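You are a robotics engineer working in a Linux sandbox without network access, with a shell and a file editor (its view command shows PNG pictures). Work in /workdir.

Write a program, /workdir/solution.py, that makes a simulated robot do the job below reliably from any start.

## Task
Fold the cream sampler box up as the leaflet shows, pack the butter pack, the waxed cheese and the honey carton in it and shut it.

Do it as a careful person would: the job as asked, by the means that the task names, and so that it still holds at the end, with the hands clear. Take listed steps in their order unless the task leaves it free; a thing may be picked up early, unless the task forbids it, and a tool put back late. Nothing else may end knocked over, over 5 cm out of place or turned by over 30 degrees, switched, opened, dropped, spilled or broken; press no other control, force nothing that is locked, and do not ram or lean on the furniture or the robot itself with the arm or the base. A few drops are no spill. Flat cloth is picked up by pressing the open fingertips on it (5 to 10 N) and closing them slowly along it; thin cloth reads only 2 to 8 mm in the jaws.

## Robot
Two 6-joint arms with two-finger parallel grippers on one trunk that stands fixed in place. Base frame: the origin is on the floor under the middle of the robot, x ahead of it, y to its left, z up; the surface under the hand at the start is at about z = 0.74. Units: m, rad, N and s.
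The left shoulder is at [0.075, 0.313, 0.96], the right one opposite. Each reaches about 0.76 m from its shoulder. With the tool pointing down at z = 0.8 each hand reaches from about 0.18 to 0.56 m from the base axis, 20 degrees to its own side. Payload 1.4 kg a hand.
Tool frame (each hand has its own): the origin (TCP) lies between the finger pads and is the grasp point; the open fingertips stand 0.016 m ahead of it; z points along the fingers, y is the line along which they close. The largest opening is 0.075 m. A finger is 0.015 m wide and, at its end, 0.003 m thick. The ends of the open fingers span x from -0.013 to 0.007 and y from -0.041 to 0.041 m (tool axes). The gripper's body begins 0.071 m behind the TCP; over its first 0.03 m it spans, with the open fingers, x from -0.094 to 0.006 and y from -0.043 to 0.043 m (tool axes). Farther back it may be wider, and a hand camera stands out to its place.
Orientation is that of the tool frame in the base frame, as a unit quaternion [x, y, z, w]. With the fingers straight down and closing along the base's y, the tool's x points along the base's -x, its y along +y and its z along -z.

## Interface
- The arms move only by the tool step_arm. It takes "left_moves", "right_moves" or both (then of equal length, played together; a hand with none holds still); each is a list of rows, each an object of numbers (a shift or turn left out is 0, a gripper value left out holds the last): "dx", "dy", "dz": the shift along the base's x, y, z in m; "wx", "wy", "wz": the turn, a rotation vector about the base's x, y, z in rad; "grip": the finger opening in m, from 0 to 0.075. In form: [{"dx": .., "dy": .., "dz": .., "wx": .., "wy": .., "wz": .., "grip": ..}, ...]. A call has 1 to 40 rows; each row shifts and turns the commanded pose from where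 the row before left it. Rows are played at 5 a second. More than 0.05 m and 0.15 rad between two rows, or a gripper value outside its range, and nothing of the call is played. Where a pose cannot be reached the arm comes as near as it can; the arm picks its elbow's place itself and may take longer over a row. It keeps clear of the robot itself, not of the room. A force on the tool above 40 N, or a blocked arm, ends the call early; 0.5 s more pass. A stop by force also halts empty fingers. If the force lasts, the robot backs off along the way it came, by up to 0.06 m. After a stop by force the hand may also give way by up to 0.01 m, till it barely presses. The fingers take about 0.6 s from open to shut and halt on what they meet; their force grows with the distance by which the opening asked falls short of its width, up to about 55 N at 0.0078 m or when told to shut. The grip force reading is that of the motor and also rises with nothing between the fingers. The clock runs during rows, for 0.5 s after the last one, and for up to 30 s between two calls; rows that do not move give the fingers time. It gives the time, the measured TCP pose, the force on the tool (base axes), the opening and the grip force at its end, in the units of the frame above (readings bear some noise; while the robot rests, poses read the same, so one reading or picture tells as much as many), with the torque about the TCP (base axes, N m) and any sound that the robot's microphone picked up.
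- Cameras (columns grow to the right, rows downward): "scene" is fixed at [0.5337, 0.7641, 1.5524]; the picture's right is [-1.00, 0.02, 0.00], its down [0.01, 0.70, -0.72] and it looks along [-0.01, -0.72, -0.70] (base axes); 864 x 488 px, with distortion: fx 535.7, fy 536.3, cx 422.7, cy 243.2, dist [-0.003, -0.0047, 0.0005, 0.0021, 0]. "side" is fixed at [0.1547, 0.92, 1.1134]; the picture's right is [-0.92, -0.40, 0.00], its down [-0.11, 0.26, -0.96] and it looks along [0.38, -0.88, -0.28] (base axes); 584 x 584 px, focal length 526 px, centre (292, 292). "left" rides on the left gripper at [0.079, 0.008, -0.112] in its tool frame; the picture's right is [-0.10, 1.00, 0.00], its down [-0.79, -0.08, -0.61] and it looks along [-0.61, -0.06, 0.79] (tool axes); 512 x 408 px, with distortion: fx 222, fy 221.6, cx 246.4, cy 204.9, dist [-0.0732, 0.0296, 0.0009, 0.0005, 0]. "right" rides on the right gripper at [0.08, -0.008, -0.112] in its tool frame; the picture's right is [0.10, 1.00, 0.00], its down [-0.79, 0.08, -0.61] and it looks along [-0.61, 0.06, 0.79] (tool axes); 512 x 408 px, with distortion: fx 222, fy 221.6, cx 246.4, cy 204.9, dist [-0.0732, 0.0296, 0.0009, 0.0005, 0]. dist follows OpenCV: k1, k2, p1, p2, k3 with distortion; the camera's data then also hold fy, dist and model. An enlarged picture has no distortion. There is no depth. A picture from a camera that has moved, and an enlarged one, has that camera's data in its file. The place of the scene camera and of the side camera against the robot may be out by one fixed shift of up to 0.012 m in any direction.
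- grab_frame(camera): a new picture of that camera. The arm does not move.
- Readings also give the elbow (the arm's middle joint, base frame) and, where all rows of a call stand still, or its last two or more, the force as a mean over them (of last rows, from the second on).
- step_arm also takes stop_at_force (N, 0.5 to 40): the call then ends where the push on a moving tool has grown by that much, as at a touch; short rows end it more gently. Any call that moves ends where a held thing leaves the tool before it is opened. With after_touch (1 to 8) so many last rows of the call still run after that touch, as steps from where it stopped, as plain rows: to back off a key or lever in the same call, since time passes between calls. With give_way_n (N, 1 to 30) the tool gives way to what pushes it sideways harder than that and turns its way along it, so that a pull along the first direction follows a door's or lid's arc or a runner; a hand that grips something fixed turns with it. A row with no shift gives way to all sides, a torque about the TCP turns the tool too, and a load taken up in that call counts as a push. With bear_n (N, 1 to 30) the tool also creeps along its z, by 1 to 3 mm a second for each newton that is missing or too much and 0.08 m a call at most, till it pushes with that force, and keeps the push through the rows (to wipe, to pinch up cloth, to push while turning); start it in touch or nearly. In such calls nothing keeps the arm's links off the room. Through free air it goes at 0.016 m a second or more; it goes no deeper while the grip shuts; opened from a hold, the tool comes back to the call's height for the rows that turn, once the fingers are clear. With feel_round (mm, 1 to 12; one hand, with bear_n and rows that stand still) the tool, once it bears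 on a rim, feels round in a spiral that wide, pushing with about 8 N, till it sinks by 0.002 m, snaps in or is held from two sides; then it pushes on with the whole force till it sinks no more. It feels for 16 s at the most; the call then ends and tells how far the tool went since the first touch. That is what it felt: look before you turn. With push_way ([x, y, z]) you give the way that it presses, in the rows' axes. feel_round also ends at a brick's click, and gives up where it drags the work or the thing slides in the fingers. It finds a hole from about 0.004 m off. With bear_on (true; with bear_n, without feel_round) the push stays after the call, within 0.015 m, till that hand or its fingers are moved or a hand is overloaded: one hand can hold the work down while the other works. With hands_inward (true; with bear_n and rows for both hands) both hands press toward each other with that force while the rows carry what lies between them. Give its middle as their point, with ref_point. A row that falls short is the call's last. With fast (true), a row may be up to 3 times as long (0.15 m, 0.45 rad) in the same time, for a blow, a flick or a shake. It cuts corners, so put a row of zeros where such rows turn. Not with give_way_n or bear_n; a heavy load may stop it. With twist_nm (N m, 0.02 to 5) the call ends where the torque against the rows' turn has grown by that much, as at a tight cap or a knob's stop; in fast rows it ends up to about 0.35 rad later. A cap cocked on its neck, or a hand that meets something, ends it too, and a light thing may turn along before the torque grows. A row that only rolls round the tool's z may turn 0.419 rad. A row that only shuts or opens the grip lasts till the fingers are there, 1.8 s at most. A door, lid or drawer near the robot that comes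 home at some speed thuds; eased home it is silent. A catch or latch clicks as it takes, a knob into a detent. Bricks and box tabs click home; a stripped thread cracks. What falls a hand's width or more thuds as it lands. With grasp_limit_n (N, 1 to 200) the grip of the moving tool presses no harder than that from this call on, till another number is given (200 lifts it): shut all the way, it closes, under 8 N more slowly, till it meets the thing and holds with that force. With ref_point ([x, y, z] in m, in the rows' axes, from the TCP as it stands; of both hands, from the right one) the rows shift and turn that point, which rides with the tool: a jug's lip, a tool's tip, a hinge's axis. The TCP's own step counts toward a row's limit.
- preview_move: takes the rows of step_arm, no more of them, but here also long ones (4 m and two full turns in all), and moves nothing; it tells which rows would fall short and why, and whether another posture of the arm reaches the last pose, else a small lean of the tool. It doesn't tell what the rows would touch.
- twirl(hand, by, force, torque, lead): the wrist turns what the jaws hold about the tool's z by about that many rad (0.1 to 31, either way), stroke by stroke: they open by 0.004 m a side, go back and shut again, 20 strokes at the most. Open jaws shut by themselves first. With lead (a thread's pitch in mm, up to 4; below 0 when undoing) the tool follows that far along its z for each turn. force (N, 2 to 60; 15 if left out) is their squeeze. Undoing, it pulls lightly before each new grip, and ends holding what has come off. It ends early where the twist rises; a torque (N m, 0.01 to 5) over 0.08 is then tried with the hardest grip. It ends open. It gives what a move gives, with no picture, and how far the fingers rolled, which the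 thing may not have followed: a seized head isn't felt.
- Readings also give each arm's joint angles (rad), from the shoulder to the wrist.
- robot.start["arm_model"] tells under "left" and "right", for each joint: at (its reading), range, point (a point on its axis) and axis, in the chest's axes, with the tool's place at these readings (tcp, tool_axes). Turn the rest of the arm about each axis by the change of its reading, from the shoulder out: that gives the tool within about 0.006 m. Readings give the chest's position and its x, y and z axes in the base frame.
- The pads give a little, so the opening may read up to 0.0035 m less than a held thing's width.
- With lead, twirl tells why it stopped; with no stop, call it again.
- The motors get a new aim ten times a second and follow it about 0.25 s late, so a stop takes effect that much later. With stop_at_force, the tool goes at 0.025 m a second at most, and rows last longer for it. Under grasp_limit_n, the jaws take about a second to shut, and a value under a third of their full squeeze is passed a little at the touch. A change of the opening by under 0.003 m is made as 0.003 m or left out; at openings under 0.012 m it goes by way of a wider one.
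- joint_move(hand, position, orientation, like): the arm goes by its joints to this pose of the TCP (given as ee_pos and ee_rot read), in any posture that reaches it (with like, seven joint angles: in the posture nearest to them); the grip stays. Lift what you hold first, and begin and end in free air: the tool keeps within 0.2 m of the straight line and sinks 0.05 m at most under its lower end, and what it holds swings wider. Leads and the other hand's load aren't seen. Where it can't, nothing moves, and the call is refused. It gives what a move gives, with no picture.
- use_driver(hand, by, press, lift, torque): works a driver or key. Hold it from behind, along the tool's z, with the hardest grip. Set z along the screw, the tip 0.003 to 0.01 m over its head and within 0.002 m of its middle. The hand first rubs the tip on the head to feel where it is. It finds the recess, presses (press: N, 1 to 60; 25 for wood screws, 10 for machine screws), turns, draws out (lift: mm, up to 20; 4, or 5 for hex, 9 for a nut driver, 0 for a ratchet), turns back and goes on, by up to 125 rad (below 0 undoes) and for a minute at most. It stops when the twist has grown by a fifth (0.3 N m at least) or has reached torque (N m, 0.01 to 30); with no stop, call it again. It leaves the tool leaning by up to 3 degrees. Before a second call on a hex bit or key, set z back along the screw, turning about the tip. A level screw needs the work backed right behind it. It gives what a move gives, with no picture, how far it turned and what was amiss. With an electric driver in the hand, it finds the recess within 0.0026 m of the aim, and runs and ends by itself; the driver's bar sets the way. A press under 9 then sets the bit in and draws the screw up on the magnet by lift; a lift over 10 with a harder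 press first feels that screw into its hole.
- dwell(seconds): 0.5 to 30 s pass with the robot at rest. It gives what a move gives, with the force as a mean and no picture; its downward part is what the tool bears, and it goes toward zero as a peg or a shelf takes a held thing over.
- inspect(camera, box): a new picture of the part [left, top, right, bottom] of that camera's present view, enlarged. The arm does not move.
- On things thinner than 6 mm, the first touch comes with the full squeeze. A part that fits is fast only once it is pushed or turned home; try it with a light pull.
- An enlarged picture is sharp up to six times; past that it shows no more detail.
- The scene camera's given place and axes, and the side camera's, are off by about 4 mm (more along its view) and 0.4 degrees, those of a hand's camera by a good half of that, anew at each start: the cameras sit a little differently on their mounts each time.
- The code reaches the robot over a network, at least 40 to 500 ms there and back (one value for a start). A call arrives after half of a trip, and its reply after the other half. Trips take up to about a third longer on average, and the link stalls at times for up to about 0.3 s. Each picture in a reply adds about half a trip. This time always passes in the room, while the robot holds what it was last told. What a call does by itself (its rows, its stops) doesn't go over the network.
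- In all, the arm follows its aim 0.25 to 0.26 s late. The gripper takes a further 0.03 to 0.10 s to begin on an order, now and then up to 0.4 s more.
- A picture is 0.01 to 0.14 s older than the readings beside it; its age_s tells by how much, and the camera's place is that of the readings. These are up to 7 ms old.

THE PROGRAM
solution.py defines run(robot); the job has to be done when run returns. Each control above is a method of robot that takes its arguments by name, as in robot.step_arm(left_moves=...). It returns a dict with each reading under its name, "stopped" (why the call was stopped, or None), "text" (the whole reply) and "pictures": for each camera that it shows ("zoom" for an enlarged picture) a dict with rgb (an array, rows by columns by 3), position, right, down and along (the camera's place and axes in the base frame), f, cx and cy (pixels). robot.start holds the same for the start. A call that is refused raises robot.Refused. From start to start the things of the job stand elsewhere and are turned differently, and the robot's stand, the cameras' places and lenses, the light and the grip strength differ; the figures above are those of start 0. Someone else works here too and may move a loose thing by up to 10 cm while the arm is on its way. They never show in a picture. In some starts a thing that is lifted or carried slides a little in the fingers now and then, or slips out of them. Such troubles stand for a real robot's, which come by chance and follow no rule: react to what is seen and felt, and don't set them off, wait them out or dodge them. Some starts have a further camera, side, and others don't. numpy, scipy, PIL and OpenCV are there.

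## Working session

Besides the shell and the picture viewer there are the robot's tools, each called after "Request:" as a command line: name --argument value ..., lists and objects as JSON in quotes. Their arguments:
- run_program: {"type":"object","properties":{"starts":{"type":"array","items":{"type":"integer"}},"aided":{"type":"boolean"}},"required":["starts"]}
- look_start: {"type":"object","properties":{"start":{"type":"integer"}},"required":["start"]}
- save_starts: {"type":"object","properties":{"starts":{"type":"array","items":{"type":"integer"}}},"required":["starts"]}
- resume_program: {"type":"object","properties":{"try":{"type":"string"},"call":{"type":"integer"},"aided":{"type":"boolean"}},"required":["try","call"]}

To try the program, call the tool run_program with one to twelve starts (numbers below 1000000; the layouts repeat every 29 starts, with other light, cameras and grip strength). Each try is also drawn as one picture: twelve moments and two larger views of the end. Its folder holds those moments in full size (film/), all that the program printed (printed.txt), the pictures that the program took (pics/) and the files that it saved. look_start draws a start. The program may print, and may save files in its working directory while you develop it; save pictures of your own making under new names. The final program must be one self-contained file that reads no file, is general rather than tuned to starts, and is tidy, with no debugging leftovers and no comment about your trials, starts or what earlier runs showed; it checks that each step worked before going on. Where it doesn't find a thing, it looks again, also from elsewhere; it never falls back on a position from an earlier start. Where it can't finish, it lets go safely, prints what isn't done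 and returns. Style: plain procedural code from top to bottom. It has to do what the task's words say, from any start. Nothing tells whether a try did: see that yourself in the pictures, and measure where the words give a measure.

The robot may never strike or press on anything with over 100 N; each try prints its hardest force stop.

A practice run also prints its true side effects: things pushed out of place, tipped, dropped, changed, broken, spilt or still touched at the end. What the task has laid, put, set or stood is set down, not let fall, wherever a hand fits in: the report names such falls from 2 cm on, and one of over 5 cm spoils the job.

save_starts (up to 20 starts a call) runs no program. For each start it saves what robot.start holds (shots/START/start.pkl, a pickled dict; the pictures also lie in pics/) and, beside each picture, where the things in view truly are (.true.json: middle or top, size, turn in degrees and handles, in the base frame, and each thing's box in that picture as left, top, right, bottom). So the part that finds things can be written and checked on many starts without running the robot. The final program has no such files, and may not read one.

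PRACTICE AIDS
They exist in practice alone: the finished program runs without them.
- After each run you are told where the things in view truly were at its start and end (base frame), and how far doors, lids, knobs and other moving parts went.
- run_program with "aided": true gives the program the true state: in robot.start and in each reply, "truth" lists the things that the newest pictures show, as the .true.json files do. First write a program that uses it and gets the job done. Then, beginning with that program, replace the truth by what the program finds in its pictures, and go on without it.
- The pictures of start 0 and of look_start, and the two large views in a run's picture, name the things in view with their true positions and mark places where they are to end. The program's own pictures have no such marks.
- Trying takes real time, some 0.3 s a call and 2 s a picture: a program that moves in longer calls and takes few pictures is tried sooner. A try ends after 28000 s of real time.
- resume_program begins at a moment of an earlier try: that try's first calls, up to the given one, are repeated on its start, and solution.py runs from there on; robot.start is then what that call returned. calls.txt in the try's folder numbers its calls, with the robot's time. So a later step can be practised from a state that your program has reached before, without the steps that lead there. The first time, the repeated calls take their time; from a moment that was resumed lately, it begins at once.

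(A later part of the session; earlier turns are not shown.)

```bash
cd /workdir && cat v/parts/3_prepare.py v/parts/9_run.py v/dev.py v/sh.py v/build.sh
```

```text
# ---------------------------------------------------------------- learning the arms and the table

MIDDLE = 53 * U
# Places of the left fingertips, and the hand's roll, for pictures of the flat blank; the right hand mirrors them.
FIRST_LOOKS = [((310, 80, 280), 0), ((340, 260, 210), 0), ((400, 140, 190), -75), ((310, 150, 160), 35)]
SECOND_LOOKS = [((340, -20, 90), 0), ((350, 170, 130), 0), ((330, 90, 120), -125), ((420, 130, 110), -20)]


def find_blank():
    """Look for the flat blank all over the table, with either hand."""
    for hand, eye, target in (('left', (310, 80, 280), (410, 0, 0)), ('right', (310, -80, 280), (410, 0, 0)),
                              ('left', (300, 150, 300), (480, 100, 0)), ('right', (300, -150, 300), (480, -100, 0))):
        stand_by(OTHER[hand])
        S.box = np.array([450.0, 0, 0])
        fit = locate_blank(look(hand, np.array(eye), np.array(target)), range(0, 360, 6), 330)
        if fit and fit.count > 120:
            S.box = fit.box
            return
    raise Trouble('the flat box is not to be seen')


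def calibrate(rounds):
    """Fit both arms' errors, and the blank's place in each round, to the camera poses seen; give each one's miss."""
    play_of_joints = np.diag(np.r_[[0.6] * 3, [0.002] * 3] ** -2)
    sightings = []
    for number, fits in enumerate(rounds):
        for fit in fits:
            edges = 3 * fit.information[:6, :6] + 1e-6 * np.eye(6)
            weight = np.linalg.cholesky(np.linalg.inv(np.linalg.inv(edges) + np.linalg.inv(play_of_joints))).T
            sightings.append((number, fit, weight))

    def misses(values):
        errors, boxes = dict(zip(HANDS, USUAL + values[:48].reshape(2, 24) * SPREAD)), values[48:].reshape(-1, 3)
        rows = []
        for number, fit, weight in sightings:
            eye, axes = camera_pose(fit, errors[fit.hand])
            back = yaw(fit.box[2] - boxes[number, 2])
            eye = back @ (eye - np.r_[boxes[number, :2], 0]) + np.r_[fit.box[:2], 0]
            rows.append(weight @ np.r_[eye - fit.eye, rotation_vector(back @ axes @ fit.axes.T)])
        ends = [fit.focal * apex_direction(fit, errors[fit.hand]) + fit.centre - fit.apex
                for _, fit, _ in sightings if fit.apex is not None]
        return np.r_[np.ravel(rows), np.ravel(ends) / 2, values[:48]]

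    start = np.r_[np.ravel([(S.errors[hand] - USUAL) / SPREAD for hand in HANDS]),
                  np.ravel([fits[0].box for fits in rounds])]
    result = least_squares(misses, start, method='lm', ftol=1e-4)
    S.errors = dict(zip(HANDS, USUAL + result.x[:48].reshape(2, 24) * SPREAD))
    S.box = result.x[-3:]
    return np.linalg.norm(result.fun[:6 * len(sightings)].reshape(-1, 6), axis=1)


def learn_arms(looks):
    """Picture the flat blank from several poses of each hand, and learn from that how the arms truly stand."""
    fits = []
    for hand, some in (('left', looks[:2]), ('right', looks), ('left', looks[2:])):
        stand_by(OTHER[hand])
        for eye, roll in some:
            target = np.clip(to_room(MIDDLE), (300, -80, 0), (450, 80, 0))
            view = look(hand, np.array(eye) * (1, SIGN[hand], 1), target, SIGN[hand] * roll)
            fit = locate_blank(view, (), 0) or locate_blank(view, S.box[2] + np.arange(-24, 25, 6), 130)
            fits += [fit] if fit else []
    if min(sum(fit.hand == hand for fit in fits) for hand in HANDS) < 3:
        raise Trouble('the flat box is not seen well enough')
    errors = S.errors
    if calibrate(S.rounds + [fits]).max() > 7:
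        S.errors = errors
        raise Trouble('the pictures of the flat box do not agree')
    S.rounds.append(fits)
    for hand in HANDS:
        aim_at_motors(hand, S.aim[hand].angles, 0)


def map_table():
    """Find where the table is, how near its edge comes and where the room on it ends."""
    views = [look_aside(hand) for hand in HANDS] + S.rounds[0]
    S.free = np.zeros(PLAN.shape[:2], np.uint8)
    for view in views:
        view.eye, view.axes = camera_pose(view, S.errors[view.hand])
        S.free |= (sample(view.table, project(view, PLAN)) > 0.9) & (np.linalg.norm(PLAN - view.eye, axis=2) < 700)
    S.free = cv2.morphologyEx(S.free, cv2.MORPH_OPEN, np.ones((5, 5)))
    ahead = PLAN[0, :, 0]
    S.near = ahead[np.argmax(S.free.sum(0) > 60)]
    for name in ITEMS:
        places = [place for place in (locate_item(view, name) for view in views) if place]
        S.items[name] = min(places, key=lambda place: place[1])[0] if places else search_item(name)
        cv2.circle(S.free, np.int32((S.items[name][:2] - PLAN_ORIGIN) / CELL), 75 // CELL, 1, -1)
    S.free |= cv2.dilate(shadow(1e5 * UP, S.box, S.creases), np.ones((9, 9)))
    blocked = (S.free[abs(PLAN[:, 0, 1]) < 250] == 0).sum(0) > 12
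    S.far = ahead[np.argmax((blocked & (ahead > 550)) | (ahead > 850))]


def survey():
    find_blank()
    learn_arms(FIRST_LOOKS)
    map_table()


# ---------------------------------------------------------------- handling the things

def look_aside(hand, side=320):
    stand_by(OTHER[hand])
    return look(hand, np.array([300, SIGN[hand] * min(side, 380), 290]), np.array([400, SIGN[hand] * side, 0]))


def search_item(name):
    """Look over the table from one place after another until a thing is found."""
    for side in (320, 150, 450, 0):
        for hand in HANDS:
            place = locate_item(look_aside(hand, side), name)
            if place:
                return place[0]
    raise Trouble(f'the {name} is not to be seen')


def hand_for(place):
    return min(HANDS, key=lambda hand: np.linalg.norm(place[:2] - S.arm[hand].points[0, :2]))


def watch_item(name):
    """Find a thing anew from just above it; give the hand that is over it."""
    for _ in range(3):
        hand, target = hand_for(S.items[name]), np.r_[S.items[name][:2], 0]
        stand_by(OTHER[hand])
        eye = np.r_[np.clip(target[0], 280, 440), SIGN[hand] * max(SIGN[hand] * target[1], 0), box_height() + 100]
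        place = locate_item(look(hand, eye, target), name)
        moved = not place or np.linalg.norm(place[0][:2] - target[:2]) > 25
        S.items[name] = place[0] if place else search_item(name)
        if not moved:
            return hand
    raise Trouble(f'the {name} is not seen clearly')


def grip_cost(hand, name, heading):
    """How ill a heading of the hand suits a thing: the reach it lacks, and how near a finger comes to others."""
    middle = np.r_[S.items[name][:2], 0]
    cost = out_of_reach(hand, middle + 10 * UP, yaw(heading) @ DOWN) + abs(heading) / 30
    for neighbour in ITEMS.keys() - {name}:
        outline = cv2.convexHull(np.float32(item_corners(neighbour, S.items[neighbour])[:, :2]))
        for side in (-42, 42):
            finger = middle + yaw(heading) @ (5, side, 0)
            cost += 3 * max(0, 14 + cv2.pointPolygonTest(outline, tuple(finger[:2]), True))
    return cost


def grip_headings(name):
    period = ITEMS[name].period
    return [heading for heading in wrap(S.items[name][2], period) + period * np.arange(-10, 11) if abs(heading) < 150]


def pick_up(hand, name, heading):
    """Grip a thing with the hand at a heading; give the hand's true turn."""
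    item, point = ITEMS[name], np.r_[S.items[name][:2], 10]
    travel(hand, way(point + 55 * UP, yaw(heading) @ DOWN, 75))
    move(hand, [way(point)] + WAIT, step=12)
    turn = tool_pose(hand, S.aim[hand].angles, S.errors[hand])[1]
    move(hand, [way(turn=turn, grip=0)] + 5 * WAIT, grasp_limit_n=item.force)
    if abs(width(hand) - item.width) > 6:
        raise Trouble(f'the {name} is not in the fingers')
    return turn


def put_down(hand, name):
    """Open the fingers off a thing that stands where the hand is, and rise."""
    if abs(width(hand) - ITEMS[name].width) > 6:
        raise Trouble(f'the {name} has slipped out')
    aim = S.aim[hand]
    point = aim.tcp + aim.turn @ TIP
    move(hand, [way(grip=min(width(hand) + 16, 75))] + 3 * WAIT + [way(point + 70 * UP)], step=15, grasp_limit_n=200)
    S.items[name] = np.r_[point[:2], np.degrees(np.arctan2(-aim.turn[0, 1], aim.turn[1, 1]))]


def parking_place(name, hand):
    """The nearest spot beside the work that is bare table and clear of the other things."""
    room = cv2.distanceTransform(S.free, cv2.DIST_L2, 5) * CELL
    side, ahead = SIGN[hand] * PLAN[..., 1], PLAN[..., 0]
    cost = (abs(side - (415 if hand == 'left' else 370)) + 0.1 * np.linalg.norm(PLAN[..., :2] - S.items[name][:2], axis=2)
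            + 3 * np.maximum(0, 45 - room) + np.maximum(0, abs(ahead - 375) - 75))
    for neighbour in ITEMS.keys() - {name}:
        cost += 3 * np.maximum(0, 115 - np.linalg.norm(PLAN[..., :2] - S.items[neighbour][:2], axis=2))
    return PLAN[np.unravel_index(cost.argmin(), cost.shape)]


def park(name):
    """Set a thing down beside the work, square to the table."""
    hand = watch_item(name)
    heading = min(grip_headings(name), key=lambda angle: grip_cost(hand, name, angle))
    start, end = np.r_[S.items[name][:2], 10], parking_place(name, hand) + 10 * UP
    turn = pick_up(hand, name, heading)
    line = np.linspace(start, end, 20)[:, :2]
    crowded = any(np.linalg.norm(line - S.items[other][:2], axis=1).min() < 95 for other in ITEMS.keys() - {name})
    lift = (42 if crowded else 10) * UP
    move(hand, [way(start + lift), way(end + lift, yaw(-heading) @ turn)], step=20)
    move(hand, [way(end + 8 * UP), way(end, push=-UP)] + WAIT, step=6)
    put_down(hand, name)


def in_the_way(name):
    place = S.items[name]
    hand = hand_for(place)
    return (SIGN[hand] * place[1] < (375 if hand == 'left' else 330)
            or min(out_of_reach(hand, np.r_[place[:2], 10], yaw(angle) @ DOWN) for angle in grip_headings(name)) > 2)


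def clear_table():
    """Move the things out of the room that folding and turning the box takes, the outermost first."""
    for name in sorted(ITEMS, key=lambda name: -abs(S.items[name][1])):
        if in_the_way(name):
            park(name)


# ---------------------------------------------------------------- moving the box

def watch_box(hand, loose=(), target=MIDDLE, height=250):
    """Find the box, and the angles of its loose creases, from above; failing that, from other places."""
    for hand, side, rise in ((hand, 50, 0), (OTHER[hand], 70, 30), (hand, 170, 40), (OTHER[hand], 170, 40)):
        stand_by(OTHER[hand])
        middle = to_room(target)
        eye = np.array([np.clip(middle[0] - 20, 300, 370), middle[1] + SIGN[hand] * side, height + rise])
        if locate_box(look(hand, eye, middle), loose):
            return
    raise Trouble('the box is not to be seen')


def lengthwise():
    """The box's place with the lid pointing away from the robot and the floor on the table."""
    return np.array([max(min(330, S.far - 320), S.near + 55, 275), 0, 0])


def drag_blank(shift, angle):
    """Press two fingertips on the flat blank, far apart and over the table, shift its middle and turn it about that."""
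    middle, force = to_room(MIDDLE), 6
    card = cv2.morphologyEx(shadow(1e5 * UP, S.box, S.creases), cv2.MORPH_CLOSE, np.ones((3, 3)))
    spots = PLAN[cv2.erode(card, np.ones((11, 11))) > 0]

    def carried(points, part):
        return middle + part * shift + (points - middle) @ yaw(part * angle).T + 3 * UP

    strokes = {}
    for hand in HANDS:
        cost = np.linalg.norm(carried(spots, 0.5) - carried(middle, 0.5) - SIGN[hand] * 165 * V, axis=1)
        for place in (carried(spots, 0), carried(spots, 1)):
            cost += 5 * np.maximum(0, max(S.near + 20, 260) - place[:, 0])
            cost += 2 * np.maximum(0, np.linalg.norm((place - S.arm[hand].points[0])[:, :2], axis=1) - 470)
        spot = spots[cost.argmin()]
        strokes[hand] = []
        for part in np.linspace(0, 1, 9):
            ahead = carried(spot, part + 0.01) - carried(spot, part)
            strokes[hand].append(way(carried(spot, part), push=force * (0.6 * ahead / np.linalg.norm(ahead) - UP)))
        travel(hand, way(carried(spot, 0) + 15 * UP, lean(SIGN[hand] * V, 10, DOWN), 0))
    move('left', *([way(strokes[hand][0].point, push=-force * UP)] for hand in HANDS), step=5)
    move('left', *(strokes[hand] + 2 * WAIT for hand in HANDS), step=14)
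    move('left', *([way(push=-force * UP), way(push=ZERO), way(strokes[hand][-1].point + 50 * UP)] for hand in HANDS))
    S.box = np.r_[(middle + shift - yaw(S.box[2] + angle) @ MIDDLE)[:2], S.box[2] + angle]


def square_blank():
    """Slide the flat blank, stroke by stroke, until it lies lengthwise before the robot."""
    for _ in range(12):
        watch_box('left')
        shift, angle = np.r_[lengthwise()[:2], 0] + MIDDLE - to_room(MIDDLE), -wrap(S.box[2])
        if np.linalg.norm(shift) < 12 and abs(angle) < 4:
            return
        drag_blank(shift, np.clip(angle, -55, 55) if np.linalg.norm(shift) < 70 or abs(angle) < 25 else 0)
    raise Trouble('the flat box does not come to its place')


# ---------------------------------------------------------------- the job

def begin(robot):
    S.robot, S.reading, S.heard = robot, robot.start, ''
    S.arm = {hand: read_arm_model(hand) for hand in HANDS}
    S.mount = {hand: read_mount(hand) for hand in HANDS}
    S.errors = {hand: USUAL for hand in HANDS}
    S.tint = {hand: (1, 1, 120) for hand in HANDS}
    S.aim, S.items, S.rounds = {}, {}, []
    S.box, S.creases = np.array([450.0, 0, 0]), dict.fromkeys(CREASES, 0.0)
    S.near, S.far = 0, 900
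    for hand in HANDS:
        aim_at_motors(hand, motor_angles(hand), width(hand))


def attempt(step, *arguments):
    """Do a step; where it goes wrong, let go and do it anew. Tell whether it was done."""
    for _ in range(4):
        try:
            step(*arguments)
            return True
        except (Trouble, S.robot.Refused) as trouble:
            print(f'{step.__name__}: {trouble}')
            let_go()
    return False


STEPS = [('finding the box and the things', survey),
         ('making room', clear_table),
         ('laying the box square', square_blank),
         ('measuring the box', learn_arms, SECOND_LOOKS)]


def run(robot):
    begin(robot)
    let_go()
    for number, (_, *step) in enumerate(STEPS):
        if not attempt(*step):
            print('Not done:', ', '.join(name for name, *_ in STEPS[number:]))
            return
    print('The box is folded, packed and shut.')
"""dev harness: wraps the robot, logs truth against estimates, checkpoints"""
import sys,pickle,glob,os,time,traceback,copy,numpy as np
sys.path.insert(0,'/workdir/v')
import main as M
S=M.S
np.set_printoptions(precision=1,suppress=True,linewidth=220)
SH={'right side':'Rs','left side':'Ls','right front ear':'Rfe','left front ear':'Lfe','right back ear':'Rbe','left back ear':'Lbe','front wall':'fw','wall top':'wt','inner wall':'iw','back wall':'bw','lid':'lid','right lid wing':'Rw','left lid wing':'Lw','lid flap':'fl','right wing':'Rw','left wing':'Lw','flap':'fl'}
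D=M.Record(n=0,truth={},f=None,t=None,ang={},gauge=np.zeros(3),step='')
def log(*a): print(*a,file=D.f,flush=True)
def tbox():
    t=D.truth.get('cream sampler box'); return np.array([t['centre'][0]*1000,t['centre'][1]*1000,t['yaw']+90]) if t else np.zeros(3)
def angs(a,keys=None): return ' '.join(f'{k}={v:.0f}' for k,v in a.items() if abs(v)>1.5 and (keys is None or k in keys))
class Proxy:
    def __init__(s,r): s._r=r; s.start=r.start; s.Refused=r.Refused; s.note(r.start)
    def note(s,r):
        for t in r.get('truth') or []:
            D.truth[t['name']]=t
            if 'now' in t: D.ang[SH[t['name'][18:]]]=t['now']
    def __getattr__(s,k):
        def f(**kw):
            D.n+=1
            try: r=getattr(s._r,k)(**kw)
            except s.Refused as e: log(D.n,'REFUSED',k,e); raise
            s.note(r)
            for key in r:
                if 'reach' in key or key=='heard' or (key=='stopped' and r[key]): log(' ',D.n,'*',where(),key,r[key])
            return r
        return f
def where():
    st=[f for f in traceback.extract_stack() if not f.filename.endswith('dev.py') and f.name not in('call','play','move','travel','picture','look','attempt')]
    return f'{st[-1].name}:{st[-1].lineno}'
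def wrapf(name,after):
    f=getattr(M,name)
    def g(*a,**k):
        r=f(*a,**k); after(r,*a,**k); return r
    g.__name__=name; setattr(M,name,g)
def after_move(r,hand,path,other=(),**k):
    o=f'{D.n} {where()}'
    for h in ([hand,M.OTHER[hand]] if other else [hand]):
        a=S.aim[h]; tip=M.fingertip(h); want=M.to_box(a.tcp+a.turn@M.finger_offset(a.jaw,a.grip))
        o+=f" {h[0].upper()}{tip} e{want-tip} F{M.yaw(-S.box[2])@S.reading[h+'_contact_force']} w{M.width(h):.1f}"
    b=tbox()+D.gauge; t=D.truth.get('cream sampler box',{})
    ch={k:v for k,v in D.ang.items() if abs(v-D.last.get(k,0))>1.5}; D.last.update(ch)
    print(o,'box',M.to_box(np.r_[b[:2],0])[:2],round(M.wrap(b[2]-S.box[2])),*([f"tilt{t['tilt']}"] if t.get('tilt') else []),' '.join(f'{k}={v:.0f}' for k,v in ch.items()),file=D.t,flush=True)
def after_box(r,view,loose=()):
    d=S.box-tbox()-D.gauge; d[2]=M.wrap(d[2]); est={SH[k]:v for k,v in S.creases.items()}
    log(' ',D.n,'box',view.hand[0],'ok' if r else 'FAIL',f'{D.fit.share:.2f}/{D.fit.count}',S.box,'err',d,' '.join(f'{k}={est[k]:.0f}/{D.ang.get(k,0):.0f}' for k in est if abs(est[k]-D.ang.get(k,0))>6 or k in [SH[x] for x in loose]))
def after_cal(r,rounds):
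    D.gauge=S.box-tbox(); D.gauge[2]=M.wrap(D.gauge[2]); log(' ',D.n,'cal',r,'gauge',D.gauge)
def after_item(r,name):
    t=D.truth[name]; log(' ',D.n,name[:6],S.items[name],'err',S.items[name][:2]-D.gauge[:2]-np.array(t['centre'][:2])*1000,round(M.wrap(S.items[name][2]-t.get('yaw',0),M.ITEMS[name].period)))
def items():
    b=tbox(); o=''
    for n in M.ITEMS:
        t=D.truth.get(n)
        if t: o+=f" {n[:3]}{M.yaw(-b[2])@(np.array(t['centre'])*1000-np.r_[b[:2],740])}"+(f"tilt{t['tilt']}" if t.get('tilt') else '')
    return o
def install():
    wrapf('move',after_move); wrapf('locate_box',after_box); wrapf('calibrate',after_cal); wrapf('watch_item',after_item)
    wrapf('fit_outline',lambda r,*a:setattr(D,'fit',r))
    wrapf('locate_blank',lambda r,v,*a:r or log(' ',D.n,'blank FAIL',v.hand,D.fit.share,D.fit.count))
    wrapf('map_table',lambda r:(log('  near',S.near,'far',S.far),[after_item(0,n) for n in M.ITEMS]))
    M.print=lambda *a:log(' ',D.n,'!!',*a)
def save():
    st={k:v for k,v in vars(S).items() if k not in('robot','reading')}; st['reading']={k:v for k,v in S.reading.items() if k!='pictures'}
    st['rounds']=[[M.Record(**{k:v for k,v in vars(f).items() if k not in('green','warm','pale','bright','table','card')}) for f in r] for r in S.rounds]
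    pickle.dump((st,{k:v for k,v in vars(D).items() if k not in('f','t','fit')}),open(f'ck_{D.n}.pkl','wb'))
def run(robot,resume=None,first=0,last=99,steps=None):
    D.f=open('log.txt','w'); D.t=open('trace.txt','w'); D.last={}; install(); px=Proxy(robot)
    try:
        if resume:
            st,d=pickle.load(open(glob.glob(f'/workdir/runs/{resume[0]}*/ck_{resume[1]}.pkl')[0],'rb')); vars(S).update(st); vars(D).update(d); S.robot=px
        else: M.begin(px); M.let_go()
        for i,(name,*step) in list(enumerate(steps or M.STEPS))[first:last+1]:
            t=time.process_time(); ok=M.attempt(*step); save()
            log(f'== {i} {name} {"ok" if ok else "FAILED"} n={D.n} t={S.reading["time"]:.0f} cpu={time.process_time()-t:.0f}',tbox(),angs(D.ang),items() if 'pack' in name or 'shut' in name else '')
            if not ok: break
    except Exception: log(traceback.format_exc()[-1500:])
"""sh.py [run number|-] : logs of all starts of a run.  sh.py RUN_startN t A B : trace lines A..B.  sh.py RUN p n n n : picture montage"""
import sys,glob,cv2,numpy as np,os
a=sys.argv[1:]; last=sorted(glob.glob('/workdir/runs/*'))[-1].split('/')[-1][:3]
key=a[0] if a and a[0]!='-' else last; key=key.replace('-',last)
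ds=sorted(glob.glob(f'/workdir/runs/{key}'+('' if 'start' in key else '*')))
if len(a)<2 or a[1]=='s':
    for d in ds:
        print('#',d.split('/')[-1]); L=open(d+'/log.txt').read().splitlines()
        if len(a)>1: L=[l for l in L if l.startswith('==') and ('FAILED' in l or l==[x for x in L if x.startswith('==')][-1]) or '!!' in l or 'FAIL' in l or ' * ' in l and 'click' not in l or 'Error' in l]
        print('\n'.join(l[:230] for l in L))
elif a[1]=='t':
    for d in ds:
        print('#',d.split('/')[-1])
        for l in open(d+'/trace.txt'):
            if (a[2].isdigit() and int(a[2])<=int(l.split()[0])<=int(a[3])) or (not a[2].isdigit() and l.split()[1].split(':')[0] in a[2:]): print(' '.join(l.split()).replace('[ ','[').replace(' ]',']'))
else:
    fs=[f for d in ds for f in sorted(glob.glob(d+'/pics/*.png')) if len(a)==2 or int(os.path.basename(f).split('_')[0]) in map(int,a[2:])]
    Hh=408 if len(fs)<=6 else 255; rows=[[]]
    for f in fs:
        im=cv2.imread(f); im=cv2.resize(im,(int(im.shape[1]*Hh/im.shape[0]),Hh),interpolation=cv2.INTER_AREA); cv2.putText(im,os.path.basename(f)[:-4],(3,15),0,.5,(0,255,0),2)
        if sum(i.shape[1] for i in rows[-1])+im.shape[1]>1600: rows.append([])
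        rows[-1].append(im)
    rows=[np.hstack(r) for r in rows]; Wd=max(r.shape[1] for r in rows)
    cv2.imwrite('/workdir/w/a.png',np.vstack([np.pad(r,((0,0),(0,Wd-r.shape[1]),(0,0))) for r in rows]))
#!/bin/sh
cd /workdir/v; cat parts/[0-9]*.py > main.py; python -m pyflakes main.py 2>/dev/null; python -c "import main"
```

```bash
cd /workdir && cat w/steps.py
```

```text
from lib import *
Z=np.array([0,0,1.])
def cs(a): return np.cos(np.radians(a)),np.sin(np.radians(a))
def rot(ax,d): return Rot.from_rotvec(np.array(ax,float)/np.linalg.norm(ax)*np.radians(d)).as_matrix()
def other(h): return H[1-H.index(h)]
def sg(h): return 1 if h=='left' else -1
def lean(e,t,R=DOWN):
    """tool top leans toward horizontal direction e by t degrees"""
    return rot(np.cross(Z,e),t)@R
def across(e):
    """fingers down, closing along e, camera toward the robot"""
    y=e if e[1]>0 else -e
    return np.c_[np.cross(y,-Z),y,-Z]
def outer(R,e,g): return TIP+[0,np.sign(R[:,1]@e)*g/2,0]
def hold(x,h,p,R,F=20):
    x.go(**{h:[P(p+Z*.1,R,0,[0,0,0]),P(p+Z*.012)]})
    x.go(**{h:[P(p+Z*.003,F=[0,0,-3]),P(F=[0,0,-F])]},v=.008,df=6)
def unhold(x,h,up=.1):
    p=x.ctip(h); x.go(**{h:[P(F=[0,0,0]),P(p+Z*up)]},df=8)
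def bite(x,h,o,e,L,top=38,N=12,T=5,t0=8,roll=.8,FH=20,pitch=0,key=None,g=.05):
    """friction lift. o hinge point on table, e outward, L panel length"""
    R0=rot(e,pitch*-np.sign(e[1]))@across(e); R=lean(e,t0,R0); off=outer(R,e,g); k=other(h)
    x.go(**{h:[P(o+e*(L+.013)+Z*.07,R,g,[0,0,0],off),P(o+e*(L+.013)+Z*.01,off=off)]})
    x.go(**{h:[P(o+e*(L+.013),F=-3*Z,off=off),P(o+e*(L-.003),F=-6*e-3.5*Z,off=off),P(off=off)]},v=.006)
    p=x.tip(h,off); x.log('  seat',(p-o)@e*1000-L*1000,(p[2]-.74)*1000)
    x.go(**{h:P(p,F=-N*e-4*Z,off=off),k:P(F=.6*N*e-FH*Z)})
    p=x.tip(h,off); x.log('  seat',(p-o)@e*1000-L*1000,(p[2]-.74)*1000)
    w=[]
    w.append(P(p,F=-N*e-Z,off=off)); arc=np.cumsum([0,.001,.002,.002,.003,.003,.004,.004]+[.005]*30); arc=np.degrees(arc/L)
    for i,a in enumerate(list(arc[arc<top])+[top]):
        c,s=cs(a); r=e*c+Z*s; c,s=cs(a*.6); rf=e*c+Z*s; t=Z*c-e*s
        w.append(P(p+L*(r-e),lean(e,t0-roll*a,R0),F=-N*rf+t*min(T,1+i*.9)*np.interp(a,[18,35],[1,.4]),off=off))
    x.go(**{h:w},df=6)
    x.st('bitten',[h],key)
    p=x.ctip(h,off)
    x.go(**{h:[P(F=[0,0,0],off=off),P(p+e*.025+Z*.005,lean(e,t0,R0),off=off)],k:P(F=-FH*Z)},df=6)
    x.st('rest',[],key)
def wedge(x,h,o,e,L,top=140,T=3.5,t0=40,t1=45,r=None,pitch=0,key=None,g=.07,back=60,wait=2):
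    R0=rot(e,pitch*-np.sign(e[1]))@across(e); R=lean(e,t0,R0); off=outer(R,e,g); r=r or L-.011
    x.go(**{h:[P(o+e*(L+.018)+Z*.025,R,g,[0,0,0],off),P(o+e*(L+.018)+Z*.004,off=off)]})
    x.go(**{h:[P(o+e*(r-.002)+Z*.003,F=-2*e,off=off),P(off=off)]},v=.007)
    x.st('under',[h],key); x.log('  tipz',(x.tip(h,off)[2]-.74)*1000)
    w=[]
    for a in np.linspace(10,top,14):
        c,s=cs(a); tt=t0+(t1-t0)*np.clip((a-70)/50,0,1)
        w.append(P(o-e*.003+r*(e*c+Z*s),lean(e,tt,R0),F=(Z*c-e*s)*T if a>40 else -e*T+Z*T*.7,off=off))
    x.go(**{h:w+[P(off=off)]*(1+wait*5)})
    x.st('over',[h],key)
    w=[]
    for a in np.linspace(top,back,5):
        c,s=cs(a); w.append(P(o-e*.003+r*(e*c+Z*s),lean(e,t0+(t1-t0)*np.clip((a-70)/50,0,1),R0),F=[0,0,0],off=off))
    x.go(**{h:w+[P(o+e*(L+.02)+Z*(L+.02),off=off)]})
    x.st('rest',[],key)
def side(x,h):
    s=sg(h); e=x.B@[0,s,0]; o=x.W(0,s*101.5,0); k=other(h); key=['Ls' if s>0 else 'Rs']
    hold(x,k,x.W(0,-s*45,0),lean(-e,22,across(e)))
    bite(x,h,o,e,.051,key=key,top=36,roll=.6)
    wedge(x,h,o,e,.051,key=key)
def ear(x,h,f,top=160,sa=72,s0=.014):
    s=sg(h); e=x.B@[0,s,0]; U=x.B@[f,0,0]; c,sn=cs(sa); d=e*c+Z*sn; n=Z*c-e*sn
    o=x.W(f*63,s*101.5,0)+d*s0; R=lambda a: lean(e,np.interp(a,[40,130],[40,0]),across(e))
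    def at(a): c,s=cs(a); return o+np.interp(a,[60,130],[.047,.040])*(U*c+n*s)-n*np.interp(a,[-30,0,90],[.0,0,0])
    def ff(a): c,s=cs(a); return 1.2*(n*c-U*s)
    p=at(0)+e*.022
    x.go(**{h:[P(p+e*.03+Z*.06,R(0),0,[0,0,0]),P(p)]})
    for A in ([0,10,20,30,40,50],[60,70,80,90,100],list(range(110,top+1,10))+[top]*3):
        x.go(**{h:[P(at(a),R(a),F=ff(a)) for a in A]})
        x.st('ear %d'%A[-1],[h])
    x.go(**{h:[P(at(a),R(max(a,120)),F=[0,0,0]) for a in np.linspace(top,top-60,4)]+[P(at(top-60)+Z*.07)]})
    x.st('ear rest',[])
def ear(x,h,f,top=150,sa=80,s0=.027,r=.028):
    s=sg(h); e=x.B@[0,s,0]; U=x.B@[f,0,0]; c,sn=cs(sa); d=e*c+Z*sn; n=Z*c-e*sn
    o=x.W(f*63,s*101.5,1.5)+d*s0
    def at(a): c,s=cs(a); return o+r*(U*c+n*s)
    def R(a): c,s=cs(a); X=-(U*c+n*s); return np.c_[X,np.cross(-d,X),-d]
    a0=0 if f>0 else 28
    p=at(0)+e*.004
    q=x.ctip(h); x.go(**{h:[P(p+d*.07,R(a0),.035,[0,0,0])]},w=.14); x.go(**{h:[P(p),P(g=0),P(),P()]},v=.02)
    x.st('pinched',[h])
    for A in ([15,30,45,60],list(np.linspace(70,top,8))+[top]*4):
        x.go(**{h:[P(at(a),R(max(a,a0))) for a in A]})
        x.st('ear %d'%A[-1],[h])
    x.go(**{h:[P(at(a),R(a)) for a in np.linspace(top,85,6)]+[P(g=.025),P(),P(at(85)+Z*.06)]})
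    x.st('ear rest',[])
    return R
def thing(x,name): return [t for t in x.truth if t['name'].startswith(name)][0]
def yawR(a): return rz(a)@DOWN
def move_item(x,h,p,a,q,b,up=.008):
    p=np.r_[p[:2],.748]; q=np.r_[q[:2],.749]
    x.go(**{h:[P(p+Z*.1,yawR(a),.075,[0,0,0]),P(p)]})
    x.go(**{h:P(g=0)},grasp_limit_n=6); x.go(**{h:[P(),P()]}); x.st('grip',[h],[]); x.log(x.r[h+'_finger_force'])
    x.go(**{h:[P(p+Z*up),P(q+Z*up,yawR(b)),P(q)]},v=.02)
    x.go(**{h:[P(g=.075),P(),P(),P(q+Z*.1)]},grasp_limit_n=200)
def turn_box(x,h,c1,da):
    s=sg(h); e=x.B@[0,s,0]; R=lean(e,5,across(e)); p=x.W(-35,s*103.5,26)
    x.go(**{h:[P(p+Z*.08+e*.008,R,.04,[0,0,0]),P(p+e*.008),P(p,g=.02),P(g=0),P(),P()]})
    w=[P(x.c+(c1-x.c)*t+rz(da*t)@(p-x.c),rz(da*t)@R) for t in np.linspace(0,1,10)]
    x.go(**{h:w+[P(),P(g=.03),P(),P(),P(w[-1][0]+Z*.09+rz(da)@e*.008)]})
    x.setframe(); x.log('box',x.c,np.degrees(np.arctan2(x.B[1,0],x.B[0,0])),x.c*1000-c1*1000)
def front(x):
    h='right'; e=x.B@[-1,0,0]; o=x.W(-66.5,0,0); key=['fw','wt','iw']
    hold(x,'left',x.W(5,15,0),lean(-e,33,across(e)))
    bite(x,h,o,e,.105,key=key,top=26,roll=.7,T=4)
def roll(x):
    h='right'; e=x.B@[-1,0,0]; o=x.W(-66.5,0,0); R0=across(e); L=.105; r=.093
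    x.go(right=[P(o+e*(L+.02)+Z*.03,lean(e,40,R0),0,[0,0,0]),P(o+e*(L+.02)+Z*.006),P(o+e*r+Z*.005)],v=.015)
    x.st('under',[h])
    for A in (range(10,61,10),(70,80,90)):
        w=[]
        for a in A:
            c,s=cs(a); t=Z*c-e*s; w.append(P(o+r*(e*c+Z*s)-t*.004,F=3*t))
        x.go(right=w); x.st('up',[h])
    x.pic('left')
    o2=o+Z*.052
    for A in ((10,20,30),(40,50,60),(70,80,90)):
        w=[]
        for a in A:
            c,s=cs(a); t=-Z*s-e*c; w.append(P(o2+.043*(Z*c-e*s)-t*.003,lean(e,np.interp(a,[20,90],[40,5]),R0),F=6*t-2*Z))
        x.go(right=w+[P()],v=.01); x.st('roll',[h]); x.zoom('side',o2,.12)
def raise_front(x):
    h='right'; e=x.B@[-1,0,0]; o=x.W(-66.5,0,1.5); R0=across(e); key=['fw','wt','iw','Ls','Rs','Lfe','Rfe']
    def D(a): c,s=cs(a); return e*c+Z*s
    def at(f,a,r=.028): return o+.053*D(f)+r*D(a)
    R=lean(e,45,R0); g=.04; off=outer(R,e,g)
    x.go(right=[P(o+e*.125+Z*.03,R,g,[0,0,0],off),P(o+e*.12+Z*.006,off=off),P(at(0,20,.03)-Z*.004,off=off)],v=.012)
    x.go(right=[P(at(0,45),g=0),P(),P()],v=.006); x.st('pinched',[h],key)
    for A in ((10,20,30),(40,50,60),(70,80,90,90)):
        x.go(right=[P(at(f,45+f*.68),lean(e,45-f*.68,R0),F=-1*Z-e*1) for f in A]); x.st('up',[h],key)
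    x.zoom('side',o+Z*.04,.12)
    x.go(right=[P(at(f,45+f*.68),lean(e,45-f*.68,R0),F=[0,0,0]) for f in (75,60,50)]+[P(g=.03),P(),P(at(50,80,.075))]); x.st('rest',[h],key)
def roll(x):
    h='right'; e=x.B@[-1,0,0]; o=x.W(-66.5,0,1.5); R0=across(e); key=['fw','wt','iw','Ls','Rs','Lfe','Rfe']
    def D(a): c,s=cs(a); return e*c+Z*s
    def at(f,a,r=.04): return o+.053*D(f)+r*D(a)+.005*D(a-90)
    x.go(right=[P(at(45,80,.075)+e*.03,lean(e,30,R0),0),P(at(45,80)+e*.025)])
    g=.06
    for A in (((45,80,0),(60,100,1.5),(75,118,3),(90,135,4)),((90,150,5),(90,165,6),(90,180,6))):
        x.go(right=[P(at(f,a),lean(e,np.interp(a,[110,170],[30,0]),R0),F=T*D(a+90)) for f,a,T in A]+[P()],v=.008); x.st('roll',[h],key); x.zoom('side',o+Z*.04,.12)
    p=x.ctip(h)
    def inner(g): return TIP+[0,-np.sign(R0[:,1]@e)*g/2,0]
    x.go(right=[P(p+e*gg/2,g=gg) for gg in (.015,.03,.045,.06)]+[P()]); x.st('open',[h],key)
    for A in (((195,.058),(210,.054),(225,.046)),((240,.036),(255,.026),(270,.016))):
        x.go(right=[P(at(90,a,.036)+e*gg/2,g=gg,F=-Z*5*max(0,-cs(a)[0])) for a,gg in A]+[P()],v=.005); x.st('down',[h],key); x.zoom('side',o+Z*.04,.12)
    r=x.go(right=[P(o+Z*.016-e*.004,g=0),P(),P(),P()]); x.st('shut',[h],key); x.log(r['text'][-300:])
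    x.go(right=[P(g=.03),P(),P(),P(o+Z*.12)]); x.st('rest',[h],key); x.zoom('side',o+Z*.04,.12)
def lock(x):
    h='right'; e=x.B@[-1,0,0]; o=x.W(-66.5,0,1.5); R0=across(e); key=['fw','wt','iw','Ls','Rs','Lfe','Rfe']
    def at(th,r=.037): c,s=cs(th); return o+Z*(.053-r*s)-e*(.007+r*c)
    for A in (((0,.058,8),(12,.054,11),(25,.050,13)),((35,.044,13),(45,.038,13),(55,.032,12)),((65,.025,10),(75,.018,8))):
        r=x.go(right=[P(at(th)+e*gg/2,g=gg,F=-Z*T) for th,gg,T in A]+[P()],v=.005); x.st('down',[h],key)
    r=x.go(right=[P(o+Z*.016-e*.004,g=0,F=-Z*5),P(),P(),P()]); x.st('shut',[h],key); x.log(r['text'][-200:]); x.zoom('side',o+Z*.04,.12)
    x.go(right=[P(g=.03,F=[0,0,0]),P(),P(),P(o+Z*.12)]); x.st('rest',[h],key); x.zoom('side',o+Z*.04,.12)
def flatten(x,h,o,e,L,top=172,key=None,wait=3,g=.07,F=8,t0=40):
    """wedge under a raised panel and carry it over until it lies on its parent"""
    R0=across(e); R=lean(e,t0,R0); off=outer(R,e,g); r=L-.010
    x.go(**{h:[P(o+e*(L+.018)+Z*.025,R,g,[0,0,0],off),P(o+e*(L+.018)+Z*.004,off=off)]})
    x.go(**{h:[P(o+e*(r-.002)+Z*.003,F=-2*e,off=off),P(off=off)]},v=.007)
    x.st('under',[h],key)
    w=[]
    for a in np.linspace(10,130,13):
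        c,s=cs(a); w.append(P(o-e*.003+r*(e*c+Z*s),F=(Z*c-e*s)*5 if a>40 else -e*4+Z*4,off=off))
    x.go(**{h:w}); x.st('130',[h],key)
    w=[]
    for a in np.linspace(140,top,4):
        c,s=cs(a); w.append(P(o+r*(e*c+Z*s)+Z*.004,F=(Z*c-e*s)*F,off=off))
    x.go(**{h:w+[P(off=off)]*(1+wait*5)}); x.st('flat',[h],key)
    w=[]
    for a in np.linspace(top,70,5):
        c,s=cs(a); w.append(P(o+r*(e*c+Z*s),F=[0,0,0],off=off))
    x.go(**{h:w+[P(o+e*(L+.02)+Z*(L+.02),off=off)]})
    x.st('rest',[],key)
def flatten(x,h,o,e,L,top=175,key=None,wait=3,F=8,t0=40):
    R0=across(e); R=lean(e,t0,R0); r=L-.010
    x.go(**{h:[P(o+e*(L+.018)+Z*.025,R,0,[0,0,0]),P(o+e*(L+.018)+Z*.005)]})
    x.go(**{h:[P(o+e*(r-.002)+Z*.004,F=-2*e),P()]},v=.007)
    x.st('under',[h],key)
    w=[]
    for a in np.linspace(10,130,13):
        c,s=cs(a); w.append(P(o+r*(e*c+Z*s),F=(Z*c-e*s)*5 if a>40 else -e*4+Z*4))
    x.go(**{h:w}); x.st('130',[h],key)
    w=[]
    for a in np.linspace(140,top,4):
        c,s=cs(a); w.append(P(o+r*(e*c+Z*s)+Z*.004,F=(Z*c-e*s)*F))
    x.go(**{h:w+[P()]}); x.st('flat',[h],key)
    x.go(**{h:[P()]*(wait*5)}); x.st('flat',[h],key)
    w=[]
    for a in np.linspace(top,70,5):
        c,s=cs(a); w.append(P(o+r*(e*c+Z*s),F=[0,0,0]))
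    x.go(**{h:w+[P(o+e*(L+.02)+Z*(L+.02))]})
    x.st('rest',[],key)
def flap(x):
    e=x.B@[1,0,0]; o=x.W(240,0,0); key=['fl','lid','bw']
    hold(x,'right',x.W(175,0,0),lean(-e,42,across(e)),F=26)
    bite(x,'left',o,e,.0415,key=key,top=40,roll=.5,N=16,T=9,FH=26)
    x.zoom('side',o,.12)
    flatten(x,'left',o,e,.0415,key=key)
    x.zoom('side',o,.12)
def flap(x):
    e=x.B@[1,0,0]; o=x.W(240,0,0); key=['fl','lid','bw']; h='left'
    hold(x,"right",x.W(-10,0,0),lean(-e,15,across(e)),F=20)
    bite(x,h,x.W(66.5,0,0),e,.215,key=key,top=28,roll=.8,N=12,T=2.5,FH=20)
    x.zoom('side',o,.15)
    R=lean(e,40,across(e)); L=.0415; r=L-.010
    x.go(left=[P(o+e*(L+.02)+Z*.04,R,0,[0,0,0]),P(o+e*(L+.02)+Z*.006),P(o+e*(r-.004)+Z*.005)],v=.015); x.st('under',[h],key)
    unhold(x,'right'); 
    x.go(right=P(x.W(180,0,100)))
    x.go(right=[P(x.W(180,0,30)),P(x.W(180,0,5),F=-3*Z),P(F=-22*Z)],left=[P(),P(F=2*Z),P(o+e*r+Z*.01,F=5*Z-3*e)],v=.01,df=6); x.st('pressed',H,key)
    x.zoom('side',o,.15)
    for A in ((25,40,55,70),(85,100,115,130)):
        w=[]
        for a in A:
            c,s=cs(a); w.append(P(o+r*(e*c+Z*s),F=(Z*c-e*s)*6))
        x.go(left=w); x.st('%d'%a,[h],key)
    w=[]
    for a in np.linspace(140,175,4):
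        c,s=cs(a); w.append(P(o+r*(e*c+Z*s)+Z*.004,F=(Z*c-e*s)*9))
    x.go(**{h:w+[P()]}); x.st('flat',[h],key)
    x.go(**{h:[P()]*15}); x.st('flat',[h],key); x.zoom('side',o,.12)
    w=[]
    for a in np.linspace(175,70,5):
        c,s=cs(a); w.append(P(o+r*(e*c+Z*s),F=[0,0,0]))
    x.go(**{h:w+[P(o+e*(L+.02)+Z*(L+.02))]})
    x.st('rest',[],key)
def carry_box(x,h,p,R,c1,da):
    x.go(**{h:[P(p+Z*.09,R,.04,[0,0,0]),P(p),P(g=0),P(),P()]})
    w=[P(x.c+(c1-x.c)*t+rz(da*t)@(p-x.c),rz(da*t)@R) for t in np.linspace(0,1,10)]
    x.go(**{h:w+[P(),P(g=.03),P(),P(),P(w[-1][0]+Z*.09)]})
    x.setframe(); x.log('box',x.c*1000,np.degrees(np.arctan2(x.B[1,0],x.B[0,0])),x.c*1000-c1*1000)
def wing(x,h):
    s=sg(h); e=x.B@[0,s,0]; o=x.W(183,s*97.3,0); k=other(h); key=['Lw' if s>0 else 'Rw','lid']
    hold(x,k,x.W(178,-s*55,0),lean(-e,22,across(e)))
    bite(x,h,o,e,.042,key=key,top=40,roll=.6,t0=12)
    flatten(x,h,o,e,.042,key=key)
    x.zoom('side',o,.12)
def bite(x,h,o,e,L,N=17,t0=12,t1=4,FH=28,key=None,g=.05,zc=.024,FC=5):
    R0=across(e); R=lean(e,t0,R0); off=outer(R,e,g); k=other(h)
    x.go(**{h:[P(o+e*(L+.013)+Z*.07,R,g,[0,0,0],off),P(o+e*(L+.013)+Z*.01,off=off)]})
    x.go(**{h:[P(o+e*(L+.013),F=-3*Z,off=off),P(o+e*(L-.003),F=-6*e-3.5*Z,off=off),P(off=off)]},v=.006)
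    p=x.tip(h,off)
    x.go(**{h:P(p-e*.004,F=-N*e-4*Z,off=off),k:P(F=FC*e-FH*Z)})
    p=x.tip(h,off); x.log('  seat',round((p-o)@e*1000-L*1000,1),round((p[2]-.74)*1000,1))
    w=[P(p,F=-N*e-Z,off=off)]+[P(p+Z*zc*t,lean(e,t0+(t1-t0)*t,R0),F=-N*e,off=off) for t in np.linspace(0,1,7)]
    c,s=cs(45); q=p+L*(e*c+Z*s-e)
    w+=[P(p+(q-p)*.5+Z*zc*.5,F=-N*.7*e-2*Z,off=off),P(q,F=-N*.35*e-2*Z,off=off),P(q,F=[0,0,0],off=off)]
    x.go(**{h:w},df=7); x.st('bitten',[h],key)
    x.go(**{h:[P(q+Z*.03,off=off),P(o+e*(L+.02)+Z*.06,R,off=off)],k:P(F=-20*Z)},df=6)
    x.st('rest',[],key)
def flatten(x,h,o,e,L,top=175,key=None,wait=3,F=8,t0=40,g=.06):
    R=lean(e,t0,across(e)); r=L-.010; off=outer(R,e,g)
    x.go(**{h:[P(o+e*(L+.015)+Z*.03,R,g,[0,0,0],off),P(o+e*(L+.015)+Z*.01,off=off)]})
    x.go(**{h:[P(o+e*(L+.015)-Z*.002,F=-2*Z,off=off),P(off=off)]},v=.005)
    z0=x.tip(h,off)[2]-.74; x.log('  z0',round(z0*1000,1))
    o=o+Z*z0
    x.go(**{h:[P(o+e*(L+.015)+Z*.001,F=[0,0,0],off=off),P(o+e*(r-.004)+Z*.001,F=-3*e,off=off),P(off=off)]},v=.006)
    x.st('under',[h],key); x.log('  ',x.L(x.tip(h,off)))
    w=[]
    for a in np.linspace(10,130,13):
        c,s=cs(a); gg=np.interp(a,[50,110],[g,0]); w.append(P(o+r*(e*c+Z*s)-R[:,1]*np.sign(R[:,1]@e)*gg/2,g=gg,F=(Z*c-e*s)*5 if a>40 else -e*4+Z*4))
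    x.go(**{h:w}); x.st('130',[h],key)
    w=[]
    for a in np.linspace(140,top,4):
        c,s=cs(a); w.append(P(o+r*(e*c+Z*s)+Z*.004,F=(Z*c-e*s)*F))
    x.go(**{h:w+[P()]}); x.st('flat',[h],key)
    x.go(**{h:[P()]*(wait*5)}); x.st('flat',[h],key)
    w=[]
    for a in np.linspace(top,70,5):
        c,s=cs(a); w.append(P(o+r*(e*c+Z*s),F=[0,0,0]))
    x.go(**{h:w+[P(o+e*(L+.02)+Z*(L+.02))]})
    x.st('rest',[],key)
def wing(x,h):
    s=sg(h); e=x.B@[0,s,0]; o=x.W(188,s*97.3,0); k=other(h); key=['Lw' if s>0 else 'Rw','lid']
    hold(x,k,x.W(184,-s*60,0),lean(-e,22,across(e)))
    bite(x,h,o,e,.042,key=key)
    flatten(x,h,o,e,.042,key=key)
```

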